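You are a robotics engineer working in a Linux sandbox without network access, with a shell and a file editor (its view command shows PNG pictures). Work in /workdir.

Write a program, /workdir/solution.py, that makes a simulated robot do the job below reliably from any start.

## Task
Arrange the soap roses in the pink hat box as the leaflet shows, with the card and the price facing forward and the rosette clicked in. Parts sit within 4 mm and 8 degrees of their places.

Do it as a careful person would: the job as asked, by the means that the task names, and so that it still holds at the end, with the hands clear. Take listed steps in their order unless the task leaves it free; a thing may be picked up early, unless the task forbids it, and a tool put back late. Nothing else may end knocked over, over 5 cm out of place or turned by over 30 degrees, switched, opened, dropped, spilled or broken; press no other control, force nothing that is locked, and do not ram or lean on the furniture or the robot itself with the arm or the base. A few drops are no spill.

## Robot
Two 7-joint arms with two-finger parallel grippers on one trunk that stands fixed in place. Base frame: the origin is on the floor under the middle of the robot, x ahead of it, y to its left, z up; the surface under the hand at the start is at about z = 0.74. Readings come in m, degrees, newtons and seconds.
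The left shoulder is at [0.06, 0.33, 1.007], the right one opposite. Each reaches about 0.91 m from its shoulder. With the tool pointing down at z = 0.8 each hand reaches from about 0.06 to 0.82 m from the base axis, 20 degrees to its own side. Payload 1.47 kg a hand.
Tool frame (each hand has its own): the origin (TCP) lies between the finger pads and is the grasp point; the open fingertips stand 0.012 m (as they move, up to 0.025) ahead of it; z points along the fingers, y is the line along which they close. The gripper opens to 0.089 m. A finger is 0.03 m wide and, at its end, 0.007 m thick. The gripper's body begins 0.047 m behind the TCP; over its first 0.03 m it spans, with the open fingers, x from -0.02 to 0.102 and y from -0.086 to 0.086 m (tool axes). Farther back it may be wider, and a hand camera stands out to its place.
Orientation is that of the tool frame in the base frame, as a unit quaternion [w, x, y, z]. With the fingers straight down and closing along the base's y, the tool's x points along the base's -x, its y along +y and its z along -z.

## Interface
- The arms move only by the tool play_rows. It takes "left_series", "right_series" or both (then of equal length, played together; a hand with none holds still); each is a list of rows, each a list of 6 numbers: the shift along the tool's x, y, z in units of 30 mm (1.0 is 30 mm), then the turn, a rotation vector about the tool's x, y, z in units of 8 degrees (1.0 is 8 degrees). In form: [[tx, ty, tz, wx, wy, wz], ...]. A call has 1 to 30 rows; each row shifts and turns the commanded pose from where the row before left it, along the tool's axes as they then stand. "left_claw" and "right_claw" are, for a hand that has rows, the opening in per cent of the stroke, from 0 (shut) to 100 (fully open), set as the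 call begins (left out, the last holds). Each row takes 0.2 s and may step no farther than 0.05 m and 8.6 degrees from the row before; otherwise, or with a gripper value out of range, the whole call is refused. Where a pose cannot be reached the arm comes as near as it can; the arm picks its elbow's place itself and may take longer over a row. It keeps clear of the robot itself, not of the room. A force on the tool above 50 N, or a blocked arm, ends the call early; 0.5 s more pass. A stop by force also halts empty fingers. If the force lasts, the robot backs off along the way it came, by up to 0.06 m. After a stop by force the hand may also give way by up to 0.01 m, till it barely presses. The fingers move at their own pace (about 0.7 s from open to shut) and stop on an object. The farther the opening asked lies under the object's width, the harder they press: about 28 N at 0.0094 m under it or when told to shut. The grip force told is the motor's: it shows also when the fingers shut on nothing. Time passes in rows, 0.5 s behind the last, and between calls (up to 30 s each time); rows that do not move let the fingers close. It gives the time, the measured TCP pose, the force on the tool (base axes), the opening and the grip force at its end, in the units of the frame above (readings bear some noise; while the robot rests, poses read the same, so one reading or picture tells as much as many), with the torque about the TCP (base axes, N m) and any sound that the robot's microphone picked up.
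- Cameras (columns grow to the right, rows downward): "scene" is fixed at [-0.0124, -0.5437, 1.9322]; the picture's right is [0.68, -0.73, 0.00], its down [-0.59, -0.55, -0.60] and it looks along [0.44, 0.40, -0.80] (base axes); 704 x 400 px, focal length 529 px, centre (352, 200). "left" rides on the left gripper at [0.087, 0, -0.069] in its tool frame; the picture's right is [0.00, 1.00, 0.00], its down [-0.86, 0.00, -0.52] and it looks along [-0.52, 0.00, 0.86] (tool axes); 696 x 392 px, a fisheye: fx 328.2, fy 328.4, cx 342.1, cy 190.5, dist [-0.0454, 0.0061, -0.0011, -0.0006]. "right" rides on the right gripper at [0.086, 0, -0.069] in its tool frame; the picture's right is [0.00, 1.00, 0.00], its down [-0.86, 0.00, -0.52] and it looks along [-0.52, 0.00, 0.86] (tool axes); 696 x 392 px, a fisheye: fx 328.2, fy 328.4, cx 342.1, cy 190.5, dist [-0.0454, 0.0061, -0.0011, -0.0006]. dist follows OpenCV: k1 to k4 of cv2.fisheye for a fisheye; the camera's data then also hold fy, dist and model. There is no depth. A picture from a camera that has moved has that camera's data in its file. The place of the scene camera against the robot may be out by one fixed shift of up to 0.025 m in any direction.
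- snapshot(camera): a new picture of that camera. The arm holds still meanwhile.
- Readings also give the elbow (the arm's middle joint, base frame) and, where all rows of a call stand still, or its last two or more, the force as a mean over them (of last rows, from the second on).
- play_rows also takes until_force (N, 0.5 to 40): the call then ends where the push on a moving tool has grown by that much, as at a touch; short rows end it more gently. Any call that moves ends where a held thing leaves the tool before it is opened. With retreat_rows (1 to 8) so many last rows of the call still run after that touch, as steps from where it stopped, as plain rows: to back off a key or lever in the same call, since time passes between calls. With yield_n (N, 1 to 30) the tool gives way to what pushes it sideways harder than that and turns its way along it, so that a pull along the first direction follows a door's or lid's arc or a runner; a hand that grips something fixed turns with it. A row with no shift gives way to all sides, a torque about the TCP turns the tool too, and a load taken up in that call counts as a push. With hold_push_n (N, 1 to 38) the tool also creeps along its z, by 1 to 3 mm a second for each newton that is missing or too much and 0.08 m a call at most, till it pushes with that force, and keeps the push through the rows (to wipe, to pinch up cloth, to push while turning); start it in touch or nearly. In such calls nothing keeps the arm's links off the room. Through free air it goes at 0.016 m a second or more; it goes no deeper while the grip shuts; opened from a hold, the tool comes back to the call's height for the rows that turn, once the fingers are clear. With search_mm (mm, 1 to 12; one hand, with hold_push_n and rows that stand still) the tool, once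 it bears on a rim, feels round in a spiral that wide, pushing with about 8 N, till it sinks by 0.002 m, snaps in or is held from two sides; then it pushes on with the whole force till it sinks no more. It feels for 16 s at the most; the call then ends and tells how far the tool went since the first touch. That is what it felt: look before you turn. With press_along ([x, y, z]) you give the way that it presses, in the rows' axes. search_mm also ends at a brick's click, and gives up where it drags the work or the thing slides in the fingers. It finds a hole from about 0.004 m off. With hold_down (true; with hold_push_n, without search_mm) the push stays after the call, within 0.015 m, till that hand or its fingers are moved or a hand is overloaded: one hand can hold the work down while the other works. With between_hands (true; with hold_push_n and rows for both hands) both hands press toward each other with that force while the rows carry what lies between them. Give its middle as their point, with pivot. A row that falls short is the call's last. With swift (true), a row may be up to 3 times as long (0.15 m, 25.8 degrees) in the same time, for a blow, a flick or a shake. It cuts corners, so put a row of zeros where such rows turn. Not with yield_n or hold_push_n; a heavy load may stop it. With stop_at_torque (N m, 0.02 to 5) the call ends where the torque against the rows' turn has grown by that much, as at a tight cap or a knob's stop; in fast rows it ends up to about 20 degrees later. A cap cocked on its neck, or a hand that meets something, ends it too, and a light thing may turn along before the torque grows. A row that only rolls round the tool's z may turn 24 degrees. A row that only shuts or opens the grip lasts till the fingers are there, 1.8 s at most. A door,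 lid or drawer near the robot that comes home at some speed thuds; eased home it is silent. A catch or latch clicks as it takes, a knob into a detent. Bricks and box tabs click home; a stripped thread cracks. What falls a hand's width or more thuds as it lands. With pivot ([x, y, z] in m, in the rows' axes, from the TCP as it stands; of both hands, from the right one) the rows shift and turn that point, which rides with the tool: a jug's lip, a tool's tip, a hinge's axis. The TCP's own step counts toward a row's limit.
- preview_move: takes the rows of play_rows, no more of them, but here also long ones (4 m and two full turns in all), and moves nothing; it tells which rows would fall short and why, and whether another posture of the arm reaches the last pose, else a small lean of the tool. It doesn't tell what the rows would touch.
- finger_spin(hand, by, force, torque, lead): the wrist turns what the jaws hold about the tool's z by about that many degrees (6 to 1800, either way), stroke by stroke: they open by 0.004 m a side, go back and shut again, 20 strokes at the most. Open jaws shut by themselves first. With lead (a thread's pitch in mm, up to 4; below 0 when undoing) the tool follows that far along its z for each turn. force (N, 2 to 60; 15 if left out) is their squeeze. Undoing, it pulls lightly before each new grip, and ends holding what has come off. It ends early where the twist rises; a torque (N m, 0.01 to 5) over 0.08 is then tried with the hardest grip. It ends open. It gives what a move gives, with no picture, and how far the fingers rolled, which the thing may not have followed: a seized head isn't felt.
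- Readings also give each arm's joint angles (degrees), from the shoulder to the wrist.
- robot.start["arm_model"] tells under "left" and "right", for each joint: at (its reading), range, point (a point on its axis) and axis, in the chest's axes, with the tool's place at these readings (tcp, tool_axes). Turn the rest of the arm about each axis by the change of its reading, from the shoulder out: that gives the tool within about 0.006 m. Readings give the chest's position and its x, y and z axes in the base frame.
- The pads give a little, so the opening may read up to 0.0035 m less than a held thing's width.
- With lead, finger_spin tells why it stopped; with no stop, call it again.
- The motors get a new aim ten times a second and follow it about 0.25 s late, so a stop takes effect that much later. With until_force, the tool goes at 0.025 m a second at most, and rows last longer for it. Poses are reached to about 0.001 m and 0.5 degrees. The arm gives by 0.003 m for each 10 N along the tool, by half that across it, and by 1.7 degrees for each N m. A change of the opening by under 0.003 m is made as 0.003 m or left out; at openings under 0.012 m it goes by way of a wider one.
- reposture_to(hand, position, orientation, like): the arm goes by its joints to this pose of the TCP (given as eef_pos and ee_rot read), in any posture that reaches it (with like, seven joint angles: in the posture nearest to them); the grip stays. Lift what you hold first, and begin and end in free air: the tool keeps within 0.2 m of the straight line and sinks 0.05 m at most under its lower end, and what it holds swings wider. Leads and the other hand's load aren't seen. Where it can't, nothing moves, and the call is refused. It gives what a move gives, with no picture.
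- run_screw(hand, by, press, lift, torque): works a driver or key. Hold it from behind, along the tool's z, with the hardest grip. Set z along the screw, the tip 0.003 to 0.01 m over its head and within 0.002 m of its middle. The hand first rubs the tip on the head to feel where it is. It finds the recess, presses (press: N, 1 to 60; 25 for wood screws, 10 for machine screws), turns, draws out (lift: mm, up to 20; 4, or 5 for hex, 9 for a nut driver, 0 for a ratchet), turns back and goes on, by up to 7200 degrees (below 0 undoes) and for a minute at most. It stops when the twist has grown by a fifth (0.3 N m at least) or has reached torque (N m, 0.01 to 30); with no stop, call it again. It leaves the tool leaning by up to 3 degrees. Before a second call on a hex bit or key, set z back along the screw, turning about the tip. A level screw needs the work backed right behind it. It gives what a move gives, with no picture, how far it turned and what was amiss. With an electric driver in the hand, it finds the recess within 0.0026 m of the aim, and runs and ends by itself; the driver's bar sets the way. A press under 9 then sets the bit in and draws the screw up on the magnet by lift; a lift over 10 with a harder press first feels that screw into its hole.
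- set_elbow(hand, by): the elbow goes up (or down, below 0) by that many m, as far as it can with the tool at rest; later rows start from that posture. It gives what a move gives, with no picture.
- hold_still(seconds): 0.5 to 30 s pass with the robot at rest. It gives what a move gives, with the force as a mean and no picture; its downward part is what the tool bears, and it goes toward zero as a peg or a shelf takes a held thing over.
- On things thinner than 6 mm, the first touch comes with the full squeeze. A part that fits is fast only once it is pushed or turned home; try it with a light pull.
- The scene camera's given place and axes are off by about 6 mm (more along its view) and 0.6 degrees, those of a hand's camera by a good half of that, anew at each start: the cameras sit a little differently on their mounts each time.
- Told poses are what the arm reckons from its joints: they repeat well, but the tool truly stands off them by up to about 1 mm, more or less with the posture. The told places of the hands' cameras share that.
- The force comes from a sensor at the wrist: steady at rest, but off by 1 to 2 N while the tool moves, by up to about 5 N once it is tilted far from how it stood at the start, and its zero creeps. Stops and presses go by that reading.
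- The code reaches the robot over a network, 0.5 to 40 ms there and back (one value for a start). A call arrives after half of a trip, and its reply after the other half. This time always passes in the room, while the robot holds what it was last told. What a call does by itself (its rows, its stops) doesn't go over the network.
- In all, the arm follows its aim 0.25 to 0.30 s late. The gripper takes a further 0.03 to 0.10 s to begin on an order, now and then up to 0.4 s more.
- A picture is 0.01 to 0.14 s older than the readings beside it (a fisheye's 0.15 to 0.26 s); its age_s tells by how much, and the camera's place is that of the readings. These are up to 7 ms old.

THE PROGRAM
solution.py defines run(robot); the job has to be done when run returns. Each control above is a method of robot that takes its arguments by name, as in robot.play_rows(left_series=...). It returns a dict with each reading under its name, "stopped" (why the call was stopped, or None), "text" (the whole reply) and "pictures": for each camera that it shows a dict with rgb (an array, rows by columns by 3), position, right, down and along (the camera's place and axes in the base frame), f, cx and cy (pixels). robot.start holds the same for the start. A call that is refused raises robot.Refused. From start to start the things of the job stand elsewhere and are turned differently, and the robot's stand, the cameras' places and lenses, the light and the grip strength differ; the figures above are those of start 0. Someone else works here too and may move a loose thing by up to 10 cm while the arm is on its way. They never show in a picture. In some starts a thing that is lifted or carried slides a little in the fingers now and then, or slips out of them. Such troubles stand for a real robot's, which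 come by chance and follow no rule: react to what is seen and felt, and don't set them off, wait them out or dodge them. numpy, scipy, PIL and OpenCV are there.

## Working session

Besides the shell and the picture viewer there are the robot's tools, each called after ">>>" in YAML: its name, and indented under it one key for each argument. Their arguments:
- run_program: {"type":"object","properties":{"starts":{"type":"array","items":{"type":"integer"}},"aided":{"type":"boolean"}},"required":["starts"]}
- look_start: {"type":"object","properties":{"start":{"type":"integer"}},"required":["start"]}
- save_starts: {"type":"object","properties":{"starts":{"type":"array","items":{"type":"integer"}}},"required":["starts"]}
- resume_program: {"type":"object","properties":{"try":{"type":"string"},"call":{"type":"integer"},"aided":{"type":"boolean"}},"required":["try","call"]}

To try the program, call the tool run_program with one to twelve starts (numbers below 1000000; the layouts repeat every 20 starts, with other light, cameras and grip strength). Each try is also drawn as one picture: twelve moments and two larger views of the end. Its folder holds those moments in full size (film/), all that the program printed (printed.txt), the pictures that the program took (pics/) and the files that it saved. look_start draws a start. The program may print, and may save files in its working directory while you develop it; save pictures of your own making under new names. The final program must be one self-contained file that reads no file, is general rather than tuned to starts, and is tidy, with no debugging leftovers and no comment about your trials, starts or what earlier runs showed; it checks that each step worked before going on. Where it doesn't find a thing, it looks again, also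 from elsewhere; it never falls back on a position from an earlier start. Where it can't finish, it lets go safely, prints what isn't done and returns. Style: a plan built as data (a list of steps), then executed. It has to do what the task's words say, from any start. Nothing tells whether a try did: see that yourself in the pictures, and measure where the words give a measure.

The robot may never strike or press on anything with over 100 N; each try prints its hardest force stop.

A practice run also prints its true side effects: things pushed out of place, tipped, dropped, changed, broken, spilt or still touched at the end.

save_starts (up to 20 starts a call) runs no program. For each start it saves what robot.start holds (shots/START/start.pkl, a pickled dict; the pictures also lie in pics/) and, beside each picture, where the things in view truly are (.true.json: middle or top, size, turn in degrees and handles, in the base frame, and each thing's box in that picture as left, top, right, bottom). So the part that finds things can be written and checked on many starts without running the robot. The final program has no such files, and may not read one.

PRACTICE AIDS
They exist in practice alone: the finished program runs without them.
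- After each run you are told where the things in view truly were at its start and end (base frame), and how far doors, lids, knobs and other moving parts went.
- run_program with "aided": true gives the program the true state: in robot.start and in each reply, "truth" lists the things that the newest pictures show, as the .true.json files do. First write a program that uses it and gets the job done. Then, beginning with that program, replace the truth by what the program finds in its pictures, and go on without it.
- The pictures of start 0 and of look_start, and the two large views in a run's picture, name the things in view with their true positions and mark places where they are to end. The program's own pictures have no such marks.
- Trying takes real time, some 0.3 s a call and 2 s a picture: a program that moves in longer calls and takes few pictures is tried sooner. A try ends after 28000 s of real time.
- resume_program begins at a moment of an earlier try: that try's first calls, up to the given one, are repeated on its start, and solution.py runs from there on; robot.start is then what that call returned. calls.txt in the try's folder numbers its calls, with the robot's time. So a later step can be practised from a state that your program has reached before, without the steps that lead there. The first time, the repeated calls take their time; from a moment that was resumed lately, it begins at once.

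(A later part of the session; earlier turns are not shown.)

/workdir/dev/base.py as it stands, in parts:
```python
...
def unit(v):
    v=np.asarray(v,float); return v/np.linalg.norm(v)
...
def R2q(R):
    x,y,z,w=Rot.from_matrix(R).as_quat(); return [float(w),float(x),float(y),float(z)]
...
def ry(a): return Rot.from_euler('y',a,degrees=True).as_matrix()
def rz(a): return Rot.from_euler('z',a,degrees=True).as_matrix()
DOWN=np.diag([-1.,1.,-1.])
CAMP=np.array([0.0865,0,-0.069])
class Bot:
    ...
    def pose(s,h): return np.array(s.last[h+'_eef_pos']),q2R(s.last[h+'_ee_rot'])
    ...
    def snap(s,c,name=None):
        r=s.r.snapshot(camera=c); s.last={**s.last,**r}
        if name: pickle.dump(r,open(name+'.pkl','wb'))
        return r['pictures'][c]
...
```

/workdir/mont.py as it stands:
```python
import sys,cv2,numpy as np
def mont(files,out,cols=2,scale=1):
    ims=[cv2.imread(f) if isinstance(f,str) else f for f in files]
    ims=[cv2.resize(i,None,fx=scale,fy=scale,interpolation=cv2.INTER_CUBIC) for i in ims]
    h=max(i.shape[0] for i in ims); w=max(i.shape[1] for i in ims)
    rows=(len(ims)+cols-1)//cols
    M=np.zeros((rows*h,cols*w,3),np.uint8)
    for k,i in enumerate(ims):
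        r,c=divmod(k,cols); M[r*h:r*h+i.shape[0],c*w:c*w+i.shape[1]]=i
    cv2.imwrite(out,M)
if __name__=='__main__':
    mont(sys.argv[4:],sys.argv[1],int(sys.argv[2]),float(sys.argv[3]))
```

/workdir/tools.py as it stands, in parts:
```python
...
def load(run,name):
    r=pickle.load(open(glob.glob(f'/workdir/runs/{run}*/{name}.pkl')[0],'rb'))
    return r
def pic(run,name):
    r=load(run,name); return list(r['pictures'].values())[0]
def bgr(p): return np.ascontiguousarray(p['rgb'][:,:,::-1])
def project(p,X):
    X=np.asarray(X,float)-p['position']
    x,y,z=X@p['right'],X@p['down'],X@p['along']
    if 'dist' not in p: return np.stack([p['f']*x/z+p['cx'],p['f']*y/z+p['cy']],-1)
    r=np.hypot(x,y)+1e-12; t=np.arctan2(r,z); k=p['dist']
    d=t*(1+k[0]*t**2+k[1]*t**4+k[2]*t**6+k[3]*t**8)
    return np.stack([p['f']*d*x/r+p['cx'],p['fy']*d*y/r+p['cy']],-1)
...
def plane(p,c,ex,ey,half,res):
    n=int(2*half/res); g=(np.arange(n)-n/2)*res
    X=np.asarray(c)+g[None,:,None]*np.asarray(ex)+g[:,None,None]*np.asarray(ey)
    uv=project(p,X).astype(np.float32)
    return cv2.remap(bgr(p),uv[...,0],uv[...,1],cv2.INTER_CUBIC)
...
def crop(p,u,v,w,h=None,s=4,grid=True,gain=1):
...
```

View /workdir/v/a.png

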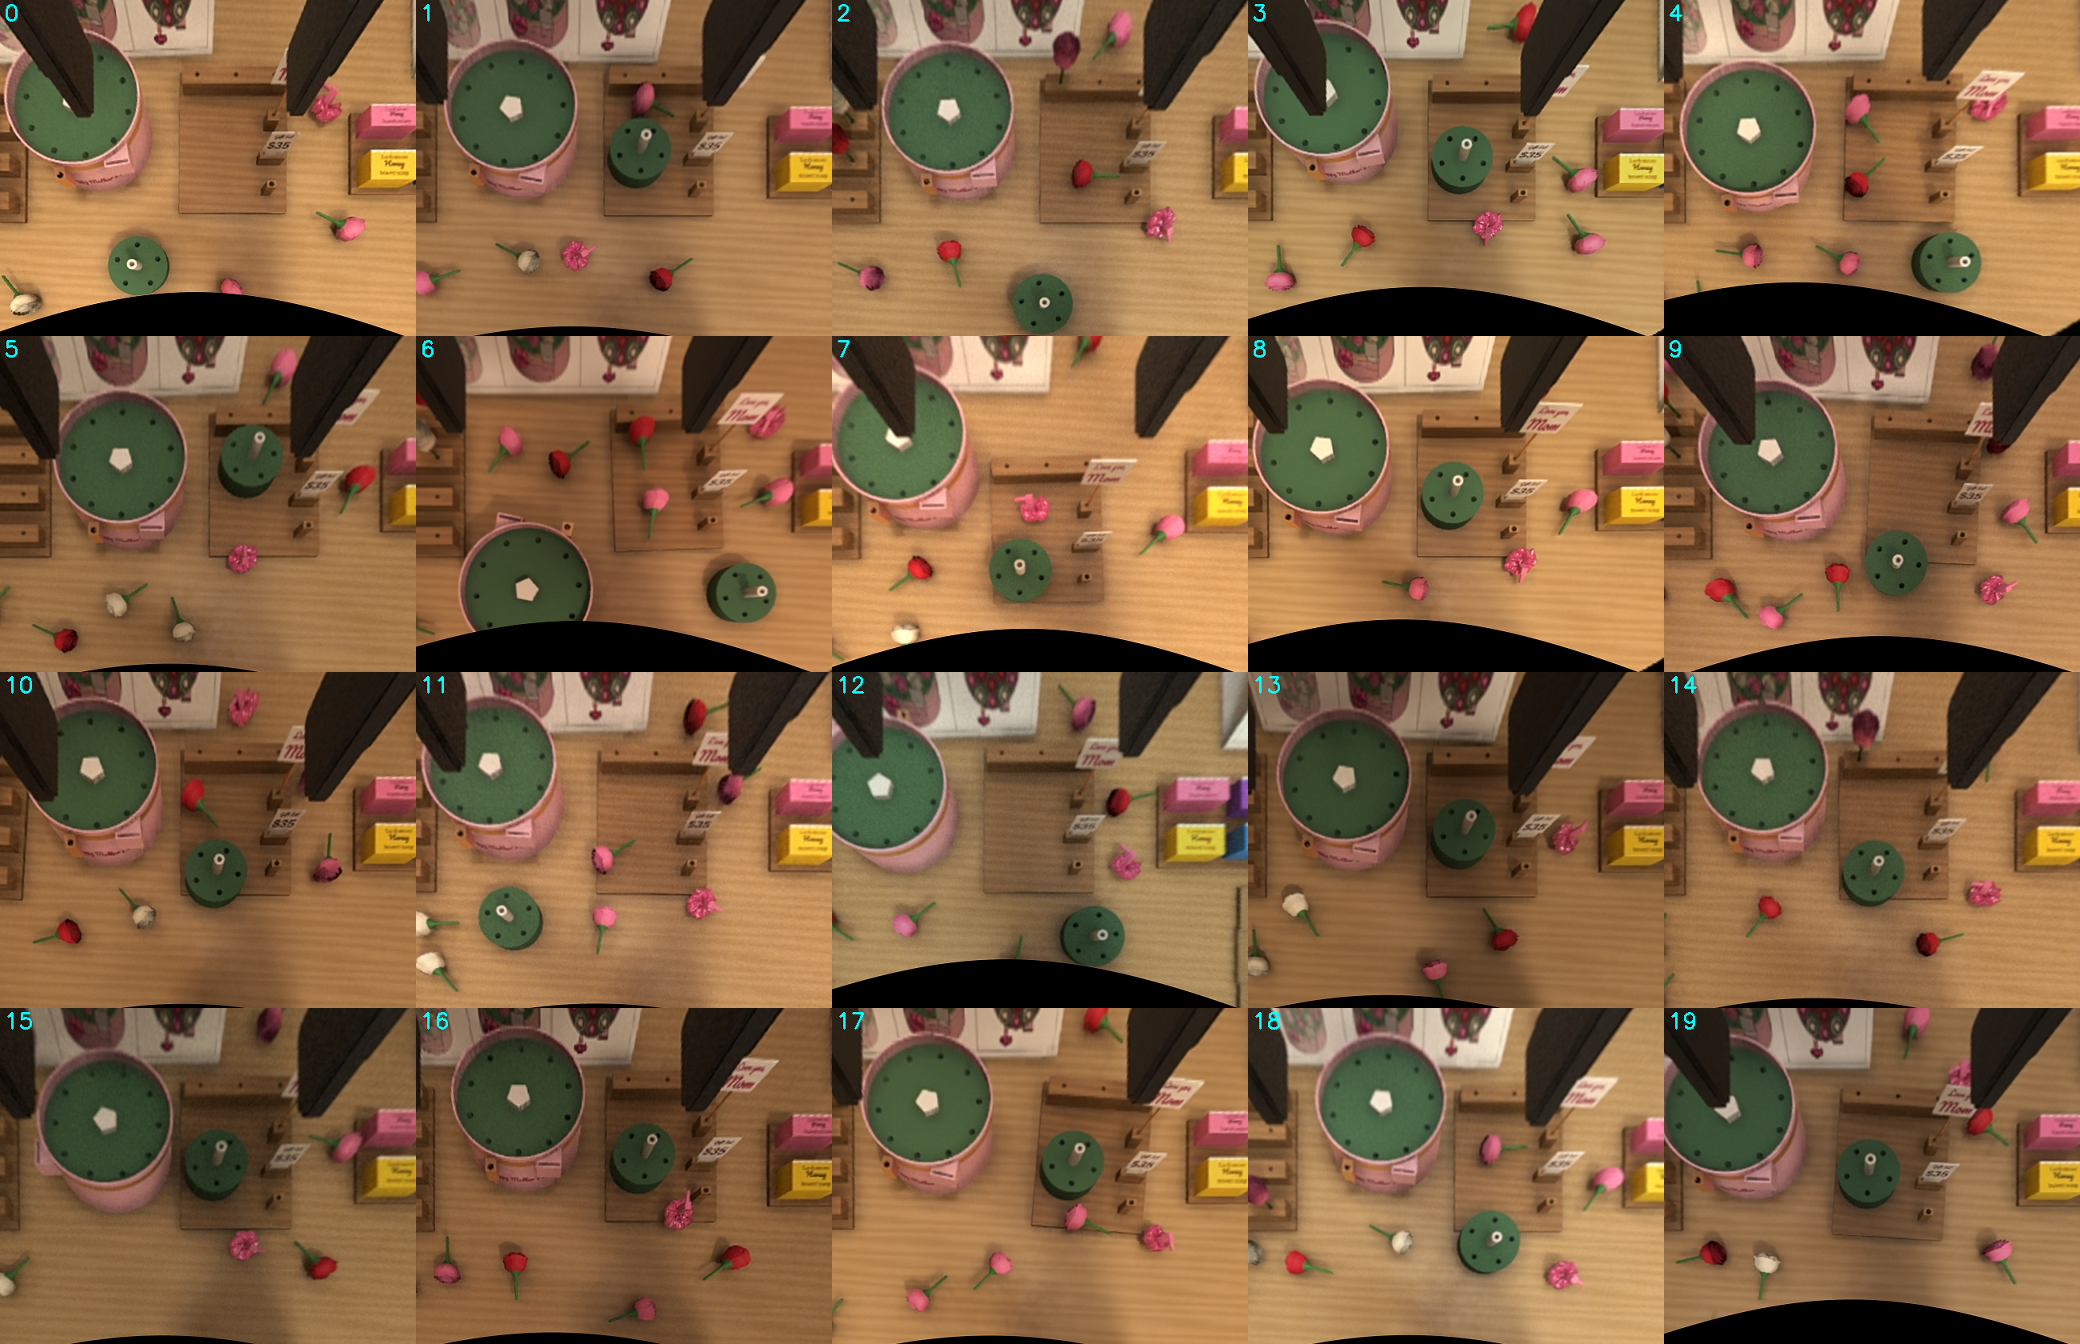

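```bash
cd /workdir
python3 - <<'E'
from tools import *
im=np.full((700,1200,3),255,np.uint8)
P=lambda x,y:(int(600-y*1000),int(950-x*1000))
for s in range(20):
    th={}
    for c in ['scene','left','right']:
        for t in json.load(open(f'/workdir/shots/{s}/pics/000_{c}.true.json'))['things']:
            th[(t['name'],tuple(t['centre']))]=t
    R=[t for t in th.values() if 'rose' in t['name']]
    print(s,sum(t['tilt']<20 for t in R),[(t['tilt'],t['centre'][2]) for t in R if 20<t['tilt'] and (t['tilt']!=90 or t['centre'][2]!=0.759)],[(t['tilt']) for t in th.values() if 'riser' in t['name']])
    for t in R:
        c={'p':(200,100,255),'c':(150,180,180),'r':(0,0,200)}[t['name'][0]]
        cv2.circle(im,P(*t['centre'][:2]),5,c,-1 if t['tilt']>20 else 1)
for x in np.arange(.3,.9,.1): cv2.putText(im,'%.1f'%x,P(x,0.59),0,.5,0)
for y in np.arange(-.5,.6,.1): cv2.putText(im,'%.1f'%y,P(0.27,y),0,.5,0)
for y in (.33,-.33): cv2.circle(im,P(0.06,y),710,0,1)
a=crop(pic('004','leaf'),225,190,200,220,s=3.2,grid=False,gain=1.4)[::-1,::-1]
mont([im[:,:],a],'v/a.png',2,0.9)
E
```

```text
0 6 [(82, 0.756)] [0]
1 6 [(75, 0.761)] [0]
2 5 [(82, 0.756), (75, 0.753)] [0]
3 6 [] [0]
4 4 [(90, 0.767)] [0]
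5 2 [(75, 0.753)] [0]
6 3 [(90, 0.767)] [0]
7 4 [] [0]
8 5 [] [0]
9 3 [(75, 0.753), (82, 0.756)] [7]
10 5 [(75, 0.753)] [0]
11 4 [(90, 0.767)] [0]
12 4 [] [0]
13 5 [] [0]
14 4 [] [0]
15 5 [(75, 0.753)] [0]
16 4 [] [0]
17 6 [(90, 0.767)] [0]
18 4 [(90, 0.767)] [6]
19 4 [] [0]
```

View /workdir/v/a.png

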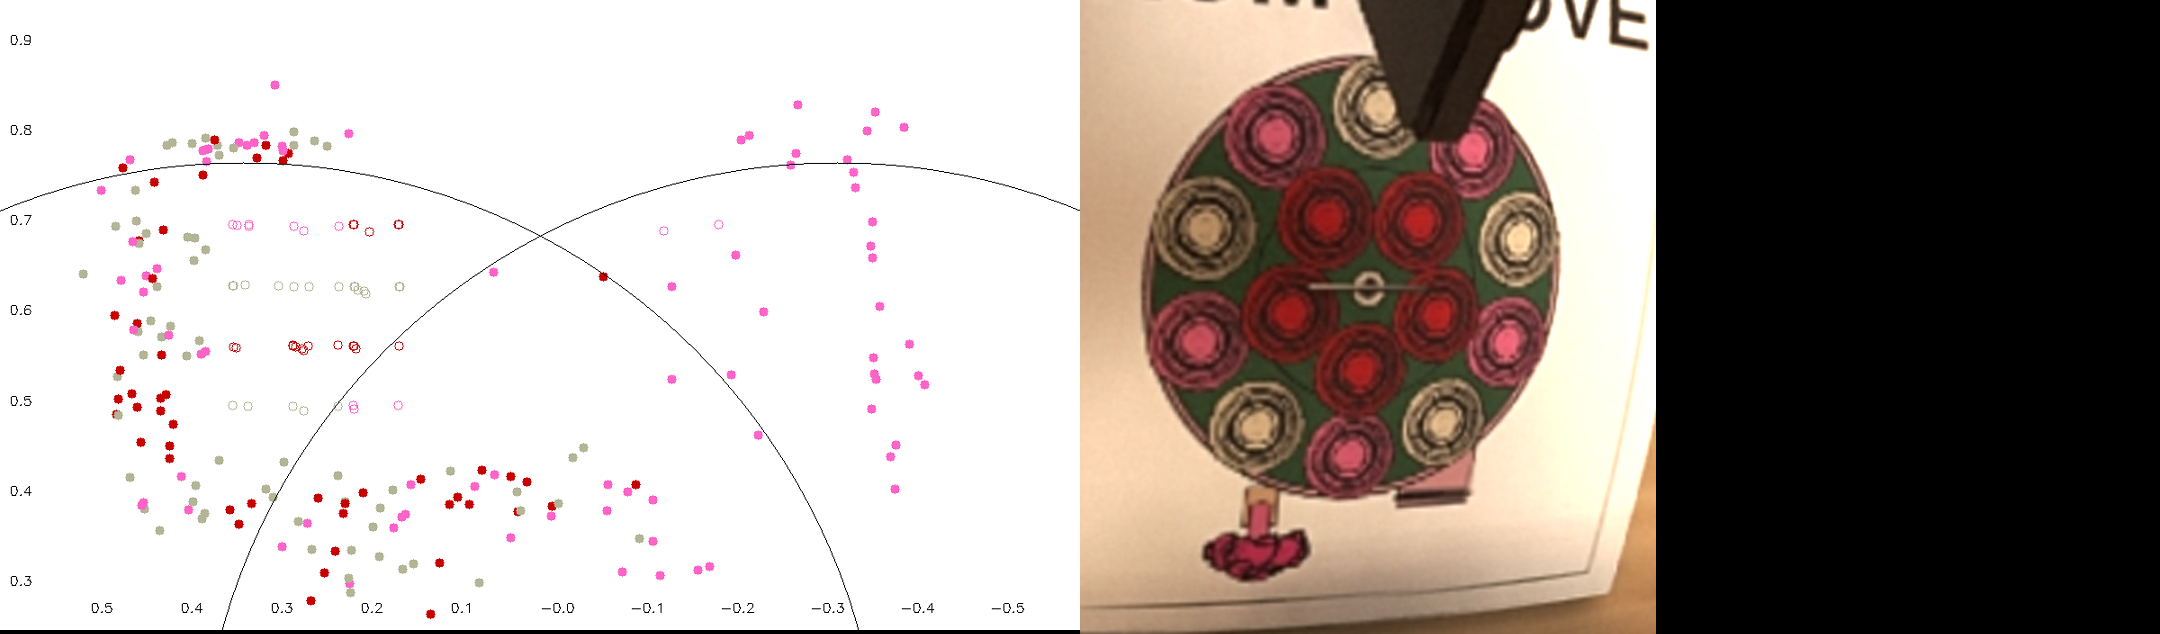

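```bash
cd /workdir; cat > dev/kin.py <<'E'
def skew(v):
    return np.array([[0, -v[2], v[1]], [v[2], 0, -v[0]], [-v[1], v[0], 0]])

def frame(p, R):
    T = np.eye(4); T[:3, :3] = R; T[:3, 3] = p
    return T

class Kinematics:
    """Forward and inverse kinematics of one arm, for many poses at once."""
    def __init__(self, model, chest):
        self.at = np.radians(model['at'])
        self.limits = np.radians(model['range'])
        self.points = np.array(model['point']) + chest
        self.axes = np.array([unit(a) for a in model['axis']])
        self.cross = np.array([skew(a) for a in self.axes])
        self.tool = frame(np.array(model['tcp']) + chest, Rot.from_matrix(np.array(model['tool_axes']).T).as_matrix())
        self.shoulder = self.points[0]

    def forward(self, q):
        n = len(q)
        R, t = np.tile(np.eye(3), (n, 1, 1)), np.zeros((n, 3))
        axes, points = np.empty((n, 7, 3)), np.empty((n, 7, 3))
        for j, K in enumerate(self.cross):
            axes[:, j], points[:, j] = R @ self.axes[j], R @ self.points[j] + t
            a = (q[:, j] - self.at[j])[:, None, None]
            R = R @ (np.eye(3) + np.sin(a) * K + (1 - np.cos(a)) * (K @ K))
            t = points[:, j] - R @ self.points[j]
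        return R @ self.tool[:3, 3] + t, R @ self.tool[:3, :3], axes, points

    def inverse(self, poses, seed=None):
        poses = np.asarray(poses).reshape(-1, 4, 4)
        n = len(poses)
        P, Q = poses[:, :3, 3], poses[:, :3, :3]
        side = np.sign(self.shoulder[1])
        if seed is None:
            w = P - 0.25 * Q[:, :, 2] - self.shoulder
            q = np.tile(np.radians([0., 10, 0, 95, 0, 85, 0]), (n, 1))
            q[:, 0] = -side * np.arctan2(w[:, 1], w[:, 0])
            _, R, axes, _ = self.forward(q)
            E = np.swapaxes(R, 1, 2) @ Q
            twist = np.arctan2(E[:, 1, 0] - E[:, 0, 1], E[:, 0, 0] + E[:, 1, 1])
            q[:, 6] = twist * np.sign((axes[:, 6] * R[:, :, 2]).sum(1))
        else:
            q = np.tile(seed, (n, 1)) if np.ndim(seed) == 1 else np.array(seed)
        lo, hi = self.limits[:, 0] + np.radians(8), self.limits[:, 1] - np.radians(8)
        lo[3] = np.radians(24)
        for it in range(40):
            p, R, axes, points = self.forward(q)
            e = np.c_[P - p, 0.25 * Rot.from_matrix(Q @ np.swapaxes(R, 1, 2)).as_rotvec()]
            J = np.concatenate([np.cross(axes, p[:, None] - points), 0.25 * axes], 2)
            pull = np.zeros_like(q)
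            pull[:, 2] = -0.5 * q[:, 2] * (it < 25)
            w = np.where((q <= lo) | (q >= hi), 0.05, 1.0) * [1, 1, 0.5, 1, 1, 1, 1]
            Jw = J * w[:, :, None]
            rest = e - np.einsum('nji,nj->ni', J, pull)
            y = np.linalg.solve(np.swapaxes(J, 1, 2) @ Jw + 2e-5 * np.eye(6), rest[:, :, None])
            step = (Jw @ y)[:, :, 0] + pull
            q = np.clip(q + step / np.maximum(1, np.abs(step).max(1, keepdims=True) / 0.4), lo, hi)
        return q, np.linalg.norm(e, axis=1) < 0.001
E
cat > /tmp/t.py <<'E'
import sys; sys.path.insert(0,'/workdir')
exec(open('/workdir/dev/base.py').read()); exec(open('/workdir/dev/kin.py').read())
import time
d=pickle.load(open('/workdir/shots/0/start.pkl','rb'))
d1=pickle.load(open('/workdir/shots/1/start.pkl','rb'))
for h in ['left','right']:
    K=Kinematics(d['arm_model'][h],np.array(d['chest position']))
    p,R,_,_=K.forward(np.radians([d1[h+'_joint angles']])); print(p,d1[h+'_eef_pos'],R2q(R[0]))
    s=1 if h=='left' else -1
    T=[frame([0.5,s*0.1,0.85],rz(s*y)@DOWN) for y in range(-60,330,30)]
    t=time.time(); q,ok=K.inverse(T); print(time.time()-t); print(np.c_[range(-60,330,30),np.degrees(q).round(),ok])
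    T=[frame([x,s*0.33,0.76],rz(s*90)@DOWN) for x in np.arange(0.7,0.82,0.02)]
    q,ok=K.inverse(T); print(np.c_[np.arange(0.7,0.82,0.02),np.degrees(q).round(),ok])
E
python3 /tmp/t.py | head -24
```

```text
[[0.445  0.3063 1.008 ]] [0.4449, 0.3064, 1.0077] [0.0005726546454143596, -0.0003700897996519814, 0.9999994028913906, 0.0008540006204526766]
0.010430335998535156
[[ -60.   28.   14.   -0.  120.   -0.   46.  148.    1.]
 [ -30.   65.   17.  -39.  120.   15.   47.  167.    1.]
 [   0.   28.   14.   -0.  120.   -0.   46. -152.    1.]
 [  30.   28.   14.   -0.  120.   -0.   46. -122.    1.]
 [  60.   28.   14.   -0.  120.   -0.   46.  -92.    1.]
 [  90.   28.   14.   -0.  120.   -0.   46.  -62.    1.]
 [ 120.   28.   14.   -0.  120.   -0.   46.  -32.    1.]
 [ 150.   28.   14.   -0.  120.   -0.   46.   -2.    1.]
 [ 180.   28.   14.   -0.  120.   -0.   46.   28.    1.]
 [ 210.   28.   14.   -0.  120.   -0.   46.   58.    1.]
 [ 240.   28.   14.   -0.  120.   -0.   46.   88.    1.]
 [ 270.   28.   14.   -0.  120.   -0.   46.  118.    1.]
 [ 300.   28.   14.   -0.  120.   -0.   46.  148.    1.]]
[[  0.7   -0.    47.    -0.    82.    -0.    50.   -90.     1.  ]
 [  0.72  -0.    52.    -0.    75.    -0.    54.   -90.     1.  ]
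 [  0.74  -0.    57.     0.    66.    -0.    58.   -90.     1.  ]
 [  0.76  -0.    63.     0.    55.    -0.    63.   -90.     1.  ]
 [  0.78  -0.    72.     0.    37.    -0.    71.   -90.     1.  ]
 [  0.8   -0.    81.     0.    24.    -0.    76.   -90.     0.  ]]
[[ 0.3852 -0.0727  1.0921]] [0.385, -0.0725, 1.0924] [-4.943585475446211e-05, 0.000902785635606023, 0.9999995901224034, 4.784576930705568e-05]
0.009892702102661133
[[ -60.   28.   14.   -0.  120.   -0.   46.  148.    1.]
```

```bash
cd /workdir; cat >> dev/base.py <<'E'
    def kin(s):
        s.K={h:Kinematics(s.r.start['arm_model'][h],np.array(s.r.start['chest position'])) for h in ('left','right')}
    def travel(s,h,p,R):
        q,ok=s.K[h].inverse([frame(p,R)])
        if not ok[0]: print('no ik',p); return False
        try:
            s.last=s.r.reposture_to(hand=h,position=[float(x) for x in p],orientation=R2q(R),like=[float(x) for x in np.degrees(q[0])])
        except s.r.Refused as e:
            print('refused',e); return False
        a,Q=s.pose(h)
        print(h,'t',s.last['t'],'err',(a-p)*1000,np.degrees(Rot.from_matrix(Q@R.T).as_rotvec()).round(1),np.round(s.last[h+'_joint angles']-np.degrees(q[0])),s.last['stopped'])
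        return True
    def view(s,h,target,dist,pitch,yaw=0,name=None):
        R=rz(yaw)@ry(-(pitch-31.1))@DOWN
        along=R@np.array([-0.517,0,0.856])
        if s.travel(h,np.asarray(target)-dist*along-R@CAMP,R):
            s.last=s.r.hold_still(seconds=0.5)
            return s.snap(h,name)
E
cat > dev/e3.py <<'E'
def run(robot):
    b=Bot(robot); b.kin()
    b.travel('left',[0.35,0.42,1.05],DOWN)
    c=[0.406,-0.007,0.82]
    for i,(pitch,yaw,d) in enumerate([(10,0,.24),(31,0,.24),(50,0,.24),(31,-60,.24),(15,-90,.22),(31,-120,.24),(31,-180,.24),(50,-180,.22),(31,-240,.24),(45,-270,.24),(10,-180,.2)]):
        b.view('right',c,d,pitch,yaw,name='box%02d'%i)
    c=[0.399,-0.374,0.77]
    for i,(pitch,yaw,d) in enumerate([(10,0,.22),(31,-90,.18),(60,-45,.2)]):
        b.view('right',c,d,pitch,yaw,name='ris%d'%i)
    c=[0.61,-0.29,0.82]
    for i,(pitch,yaw,d) in enumerate([(20,0,.22),(55,0,.24),(55,-70,.22),(45,-300,.22)]):
        b.view('right',c,d,pitch,yaw,name='card%d'%i)
E
cat dev/base.py dev/kin.py dev/e3.py > solution.py
```

```text
(no output)
```

>>> run_program:
  starts: [6]
  aided: true

```text
start 6: the program ran to its end; ended at 49 s after 49 calls; force stops 0; side effects: none; picture: runs/005_start6/film.png
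truly, at the start (base frame, m): pink hat box middle [0.406, -0.007, 0.781], turned 78.0 degrees; green foam riser middle [0.399, -0.374, 0.769], turned -166.0 degrees; pink soap rose middle [0.534, -0.212, 0.767], turned 82.0 degrees; cream soap rose middle [0.339, 0.21, 0.759], turned 163.0 degrees; pink soap rose middle [0.699, 0.224, 0.789], turned -90.0 degrees; cream soap rose middle [0.788, 0.237, 0.759], turned -125.0 degrees; pink soap rose middle [0.648, 0.052, 0.759], turned 55.0 degrees; cream soap rose middle [0.572, 0.379, 0.759], turned -176.0 degrees; pink soap rose middle [0.792, 0.335, 0.759], turned -84.0 degrees; cream soap rose middle [0.632, 0.157, 0.789], turned -90.0 degrees; pink soap rose middle [0.568, -0.41, 0.759], turned 21.0 degrees; cream soap rose middle [0.673, 0.372, 0.759], turned 122.0 degrees; red soap rose middle [0.391, 0.321, 0.759], turned -39.0 degrees; red soap rose middle [0.494, 0.422, 0.759], turned -153.0 degrees; red soap rose middle [0.643, -0.07, 0.759], turned -143.0 degrees; red soap rose middle [0.701, 0.158, 0.789], turned -90.0 degrees
truly, at the end (base frame, m): pink hat box middle [0.406, -0.007, 0.781], turned 78.0 degrees; green foam riser middle [0.399, -0.374, 0.769], turned -166.0 degrees; pink soap rose middle [0.534, -0.212, 0.767], turned 82.0 degrees; cream soap rose middle [0.339, 0.21, 0.759], turned 163.0 degrees; pink soap rose middle [0.699, 0.224, 0.789], turned -90.0 degrees; cream soap rose middle [0.788, 0.237, 0.759], turned -125.0 degrees; pink soap rose middle [0.648, 0.052, 0.759], turned 55.0 degrees; cream soap rose middle [0.572, 0.379, 0.759], turned -176.0 degrees; pink soap rose middle [0.792, 0.335, 0.759], turned -84.0 degrees; cream soap rose middle [0.632, 0.157, 0.789],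 turned -90.0 degrees; pink soap rose middle [0.568, -0.41, 0.759], turned 21.0 degrees; cream soap rose middle [0.673, 0.372, 0.759], turned 122.0 degrees; red soap rose middle [0.391, 0.321, 0.759], turned -39.0 degrees; red soap rose middle [0.494, 0.422, 0.759], turned -153.0 degrees; red soap rose middle [0.643, -0.07, 0.759], turned -143.0 degrees; red soap rose middle [0.701, 0.158, 0.789], turned -90.0 degrees
left t 1.6 err [-0.3 -0.4 -0.4] [ 0.  -0.2  0.1] [-2. -0.  1.  0.  1. -0. -1.] None
right t 2.7 err [-0.3576  0.4    -0.0209] [-0.1 -0.2 -0.1] [-1. -0.  1.  0. -0. -0.  0.] None
right t 5.1 err [-0.7582  0.5    -0.2054] [ 0.1  0.  -0.1] [-5. -0.  5.  0.  0. -0. -0.] None
right t 7.4 err [-0.0508 -0.1     0.1889] [-0.1 -0.1 -0. ] [-0. -0.  0. -0. -0.  0.  0.] None
right t 9.9 err [ 0.6709 -0.139  -0.1054] [-0.1  0.1 -0.3] [ 3.  0. -3. -0.  0.  0.  0.] None
right t 12.1 err [-0.5     0.0176 -0.5942] [ 0.1  0.1 -0.1] [ 7. -0. -7.  0. -1. -0.  1.] None
right t 14.9 err [0.1291 0.461  0.2946] [-0.2 -0.2 -0.1] [ 3.  0. -3. -0.  0.  0. -0.] None
right t 17.8 err [0.4582 0.3    0.0946] [-0.1 -0.   0.1] [ 0.  0. -0. -0. -0.  0.  0.] None
right t 20.1 err [-0.0212 -0.2    -0.2634] [-0.2  0.2  0.2] [ 1.  0. -1. -0.  0.  0. -0.] None
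right t 23.2 err [-0.4709  0.039  -0.3054] [ 0.1  0.  -0.1] [ 1. -0. -1.  0.  0.  0.  0.] None
right t 25.5 err [ 0.5    -0.3438 -0.3168] [ 0.1  0.1 -0.2] [ 4.  0. -4.  0. -1. -0.  1.] None
right t 28.2 err [0.0248 0.6    0.1682] [-0.3  0.   0.2] [-8.  0.  8. -0.  1.  0. -1.] None
no ik [ 0.4165 -0.374   0.8911]
right t 33.2 err [-0.2    -0.7115 -0.2913] [-0.  -0.1  0.2] [ 2. -0. -2.  0. -1. -0.  1.] None
no ik [ 0.3536 -0.3286  0.8513]
right t 36.4 err [0.3587 0.4    0.9679] [-0.   0.2 -0.1] [ 1.  0. -0. -1.  0.  0. -0.] None
right t 39.5 err [-0.5648  0.5     0.0844] [-0.1 -0.1  0.1] [ 0. -0. -0.  0. -1. -0.  0.] None
right t 43.1 err [ 0.1515 -0.1285  0.3473] [ 0.  -0.1  0.2] [ 0. -0. -0.  0.  0. -0. -0.] None
right t 48.4 err [ 0.1532 -0.4765  0.0179] [ 0.1  0.  -0. ] [ 2.  0. -3. -0.  1.  0. -0.] None
```

```bash
cd /workdir; python3 - <<'E'
from tools import *
N='box00 box02 box04 box07 box09 box10 ris1 card0 card1 card2 card3'.split()
mont([np.clip(bgr(pic('005',n))*1.3,0,255).astype(np.uint8) for n in N],'v/a.png',3,1)
E
```

```text
(no output)
```

View /workdir/v/a.png

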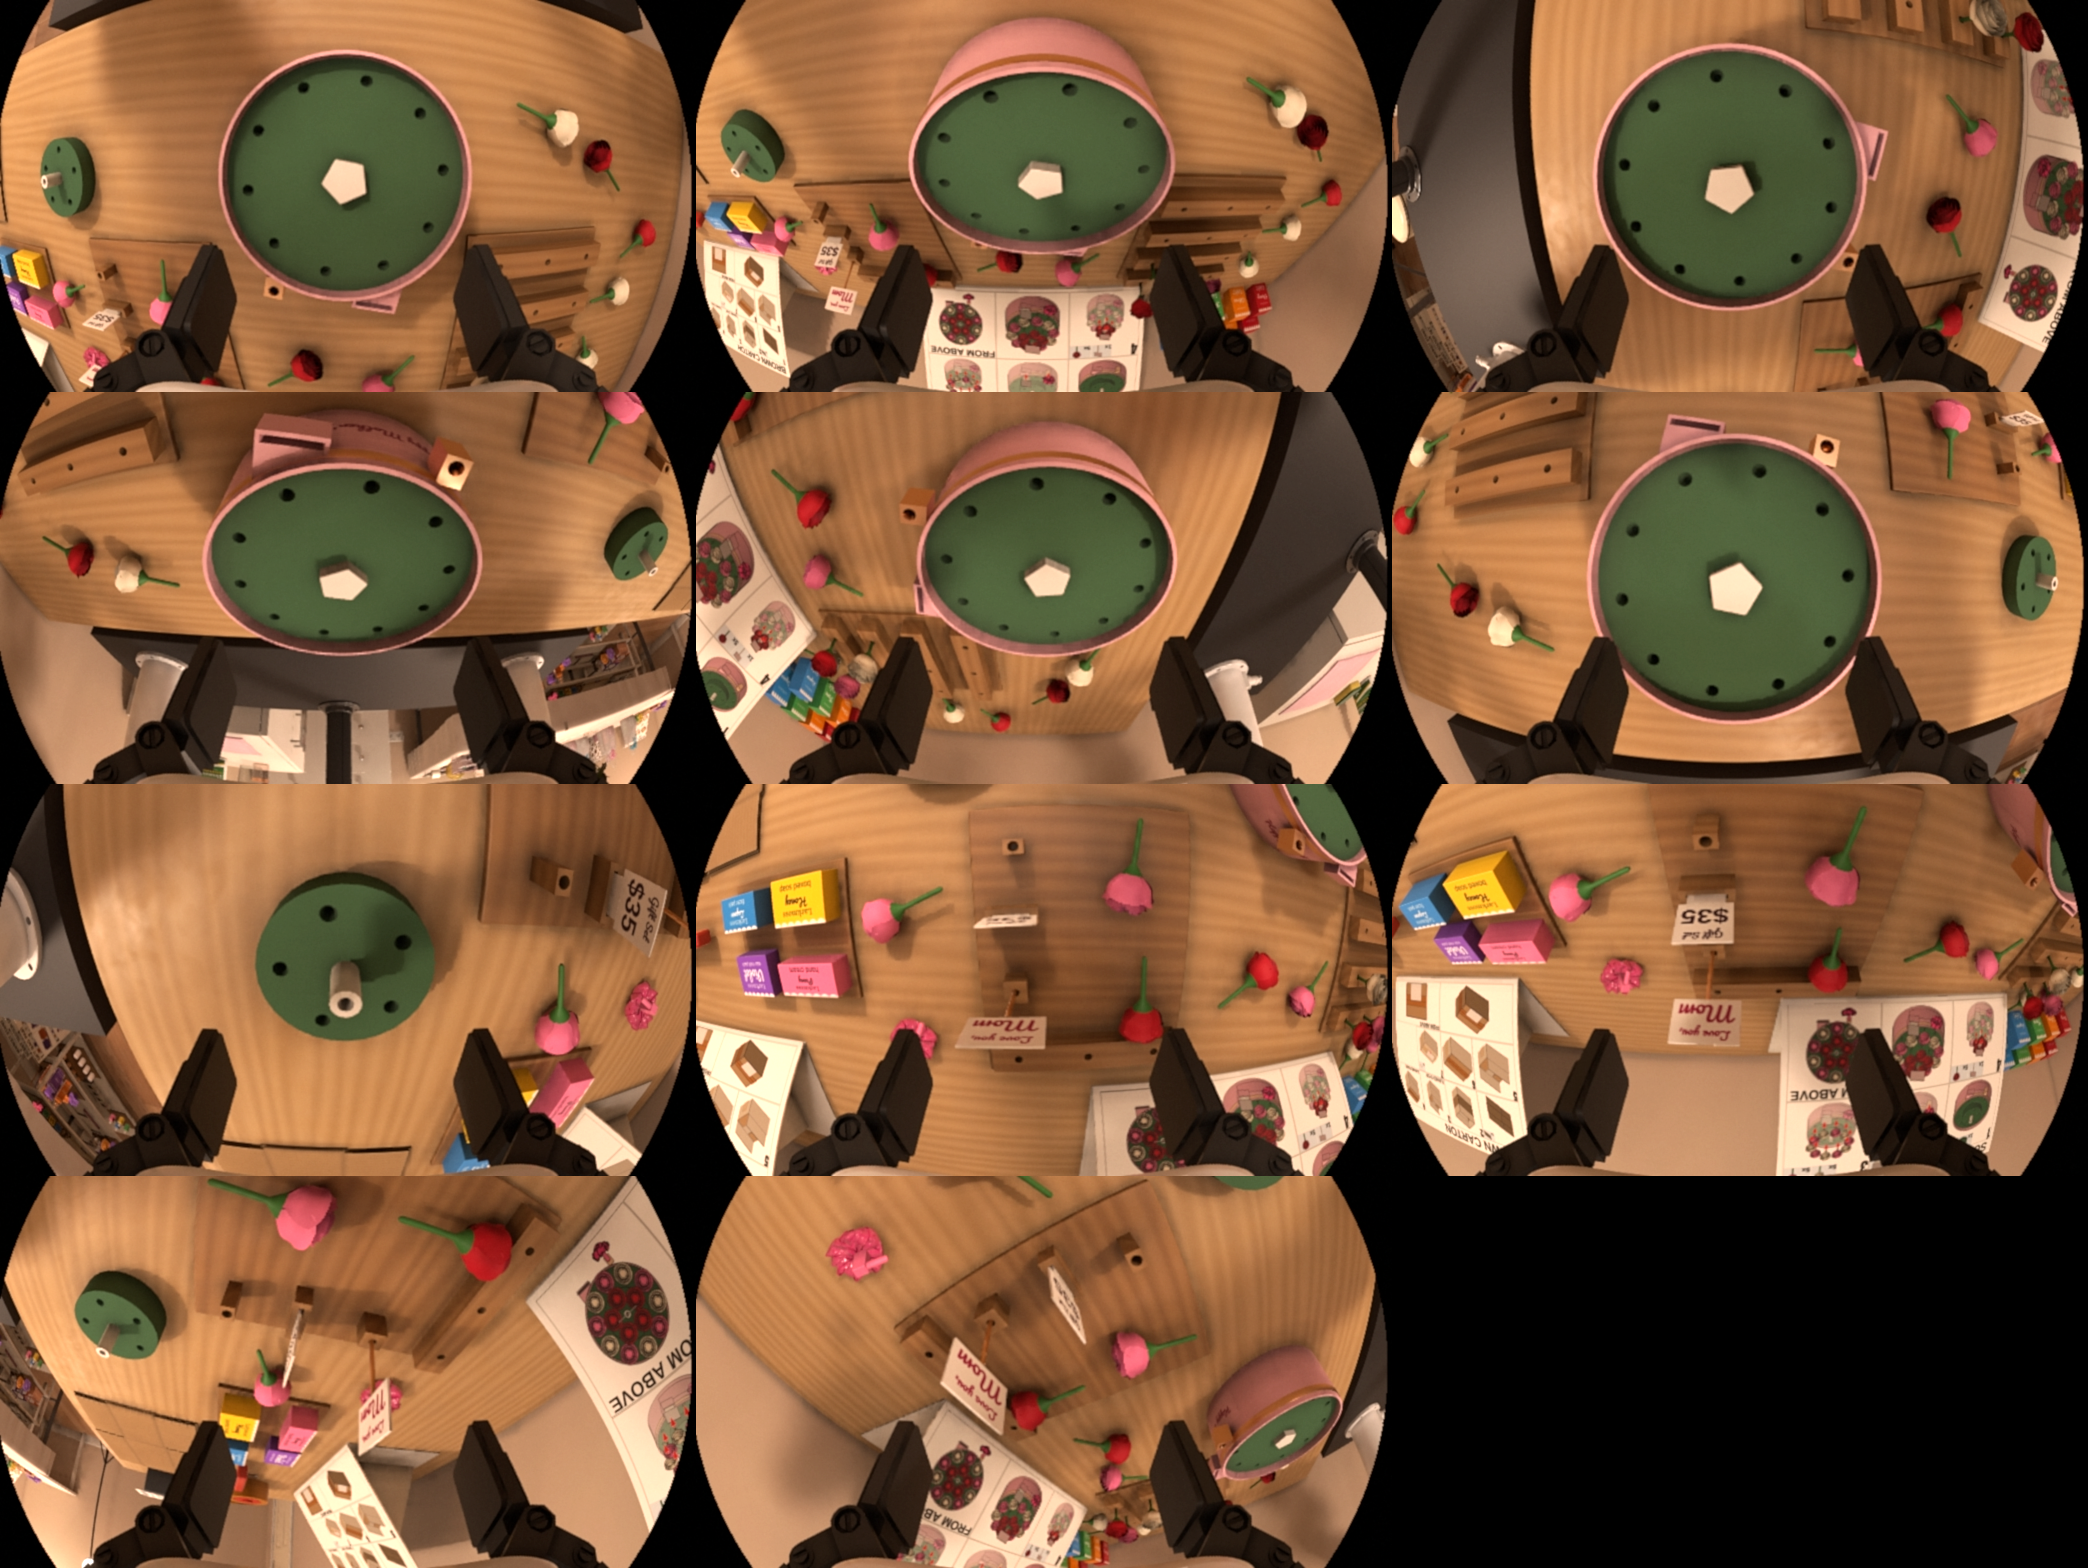

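```bash
cd /workdir; cat > ba.py <<'E'
from tools import *
from scipy.spatial.transform import Rotation as Rot
from scipy.optimize import least_squares
from scipy import ndimage as ndi
def q2R(q): return Rot.from_quat([q[1],q[2],q[3],q[0]]).as_matrix()
def holes(p):
    im=cv2.GaussianBlur(p['rgb'].astype(np.float32),(0,0),0.7)
    g=im[...,1]
    bg=cv2.medianBlur(p['rgb'],25).astype(np.float32)
    green=(bg[...,1]>1.05*bg[...,0])&(bg[...,1]>1.1*bg[...,2])
    cl=cv2.morphologyEx(g,cv2.MORPH_CLOSE,cv2.getStructuringElement(cv2.MORPH_ELLIPSE,(19,19)))
    ref=np.minimum(cl,bg[...,1])
    m=(g<0.78*ref)&green
    n,lab,st,ce=cv2.connectedComponentsWithStats(m.astype(np.uint8))
    return np.array([list(ce[i])+[st[i,4],st[i,2],st[i,3]] for i in range(1,n) if 12<st[i,4]<300 and st[i,4]>0.55*st[i,2]*st[i,3]])
def fix(p,Rt,x):
    q=dict(p); q['position']=p['position']+Rt@x[:3]
    D=Rot.from_rotvec(Rt@x[3:6]).as_matrix()
    for k in ('right','down','along'): q[k]=D@p[k]
    return q
def loadfix(run,name,x,h='right'):
    r=load(run,name); return fix(r['pictures'][h],q2R(r[h+'_ee_rot']),np.asarray(x))
if __name__=='__main__':
    R=[load('005','box%02d'%i) for i in range(11)]
    P=[r['pictures']['right'] for r in R]; RT=[q2R(r['right_ee_rot']) for r in R]
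    H=[holes(p) for p in P]
    def ring(b): 
        a=b[3]+np.arange(10)*np.pi/5
        return np.c_[b[0]+b[4]*np.cos(a),b[1]+b[4]*np.sin(a),np.full(10,b[2])]
    b0=[0.406,-0.007,0.812,np.radians(-12),0.079]
    def res(x,thr=12,verbose=False):
        out=[]
        for p,Rt,h in zip(P,RT,H):
            uv=project(fix(p,Rt,x[5:]),ring(x[:5]))
            d=uv[:,None]-h[None,:,:2]; k=np.linalg.norm(d,axis=2).argmin(1); e=d[np.arange(10),k]
            ok=np.linalg.norm(e,axis=1)<thr
            if verbose: print(ok.sum(),e[ok].mean(0),e[ok].std(0),h[k][ok,3:].max(0),np.linalg.norm(p['position']-x[:3]))
            out.append(np.where(ok[:,None],e,0).ravel())
        return np.concatenate(out)
    x=np.r_[b0,np.zeros(6)]
    for thr in (20,10,4): x=least_squares(res,x,args=(thr,),x_scale=1e-3,loss='soft_l1').x
    print(x[:3],np.degrees(x[3]),x[4],x[5:8]*1000,np.degrees(x[8:])); res(x,4,True)
    print(list(x[5:].round(5)))
    for r,p,Rt in list(zip(R,P,RT))[:3]: print(Rt.T@(p['position']-r['right_eef_pos']),Rt.T@p['along'],Rt.T@p['right'])
    pickle.dump(x,open('x005.pkl','wb'))
    a=x[3]; f=np.array([np.cos(a),np.sin(a),0]); l=np.array([-np.sin(a),np.cos(a),0])
    ims=[]
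    for z in (0.8,x[2],0.82,0.825):
        ims.append(np.mean([plane(fix(P[i],RT[i],x[5:]),[x[0],x[1],z],l,f,0.125,0.0005) for i in (1,4,6,10,8)],0).astype(np.uint8))
    mont(ims,'v/a.png',4,1)
E
python3 ba.py
```

```text
Traceback (most recent call last):
  File "/workdir/ba.py", line 25, in <module>
    P=[r['pictures']['right'] for r in R]; RT=[q2R(r['right_ee_rot']) for r in R]
                                                   ~^^^^^^^^^^^^^^^^
KeyError: 'right_ee_rot'
```

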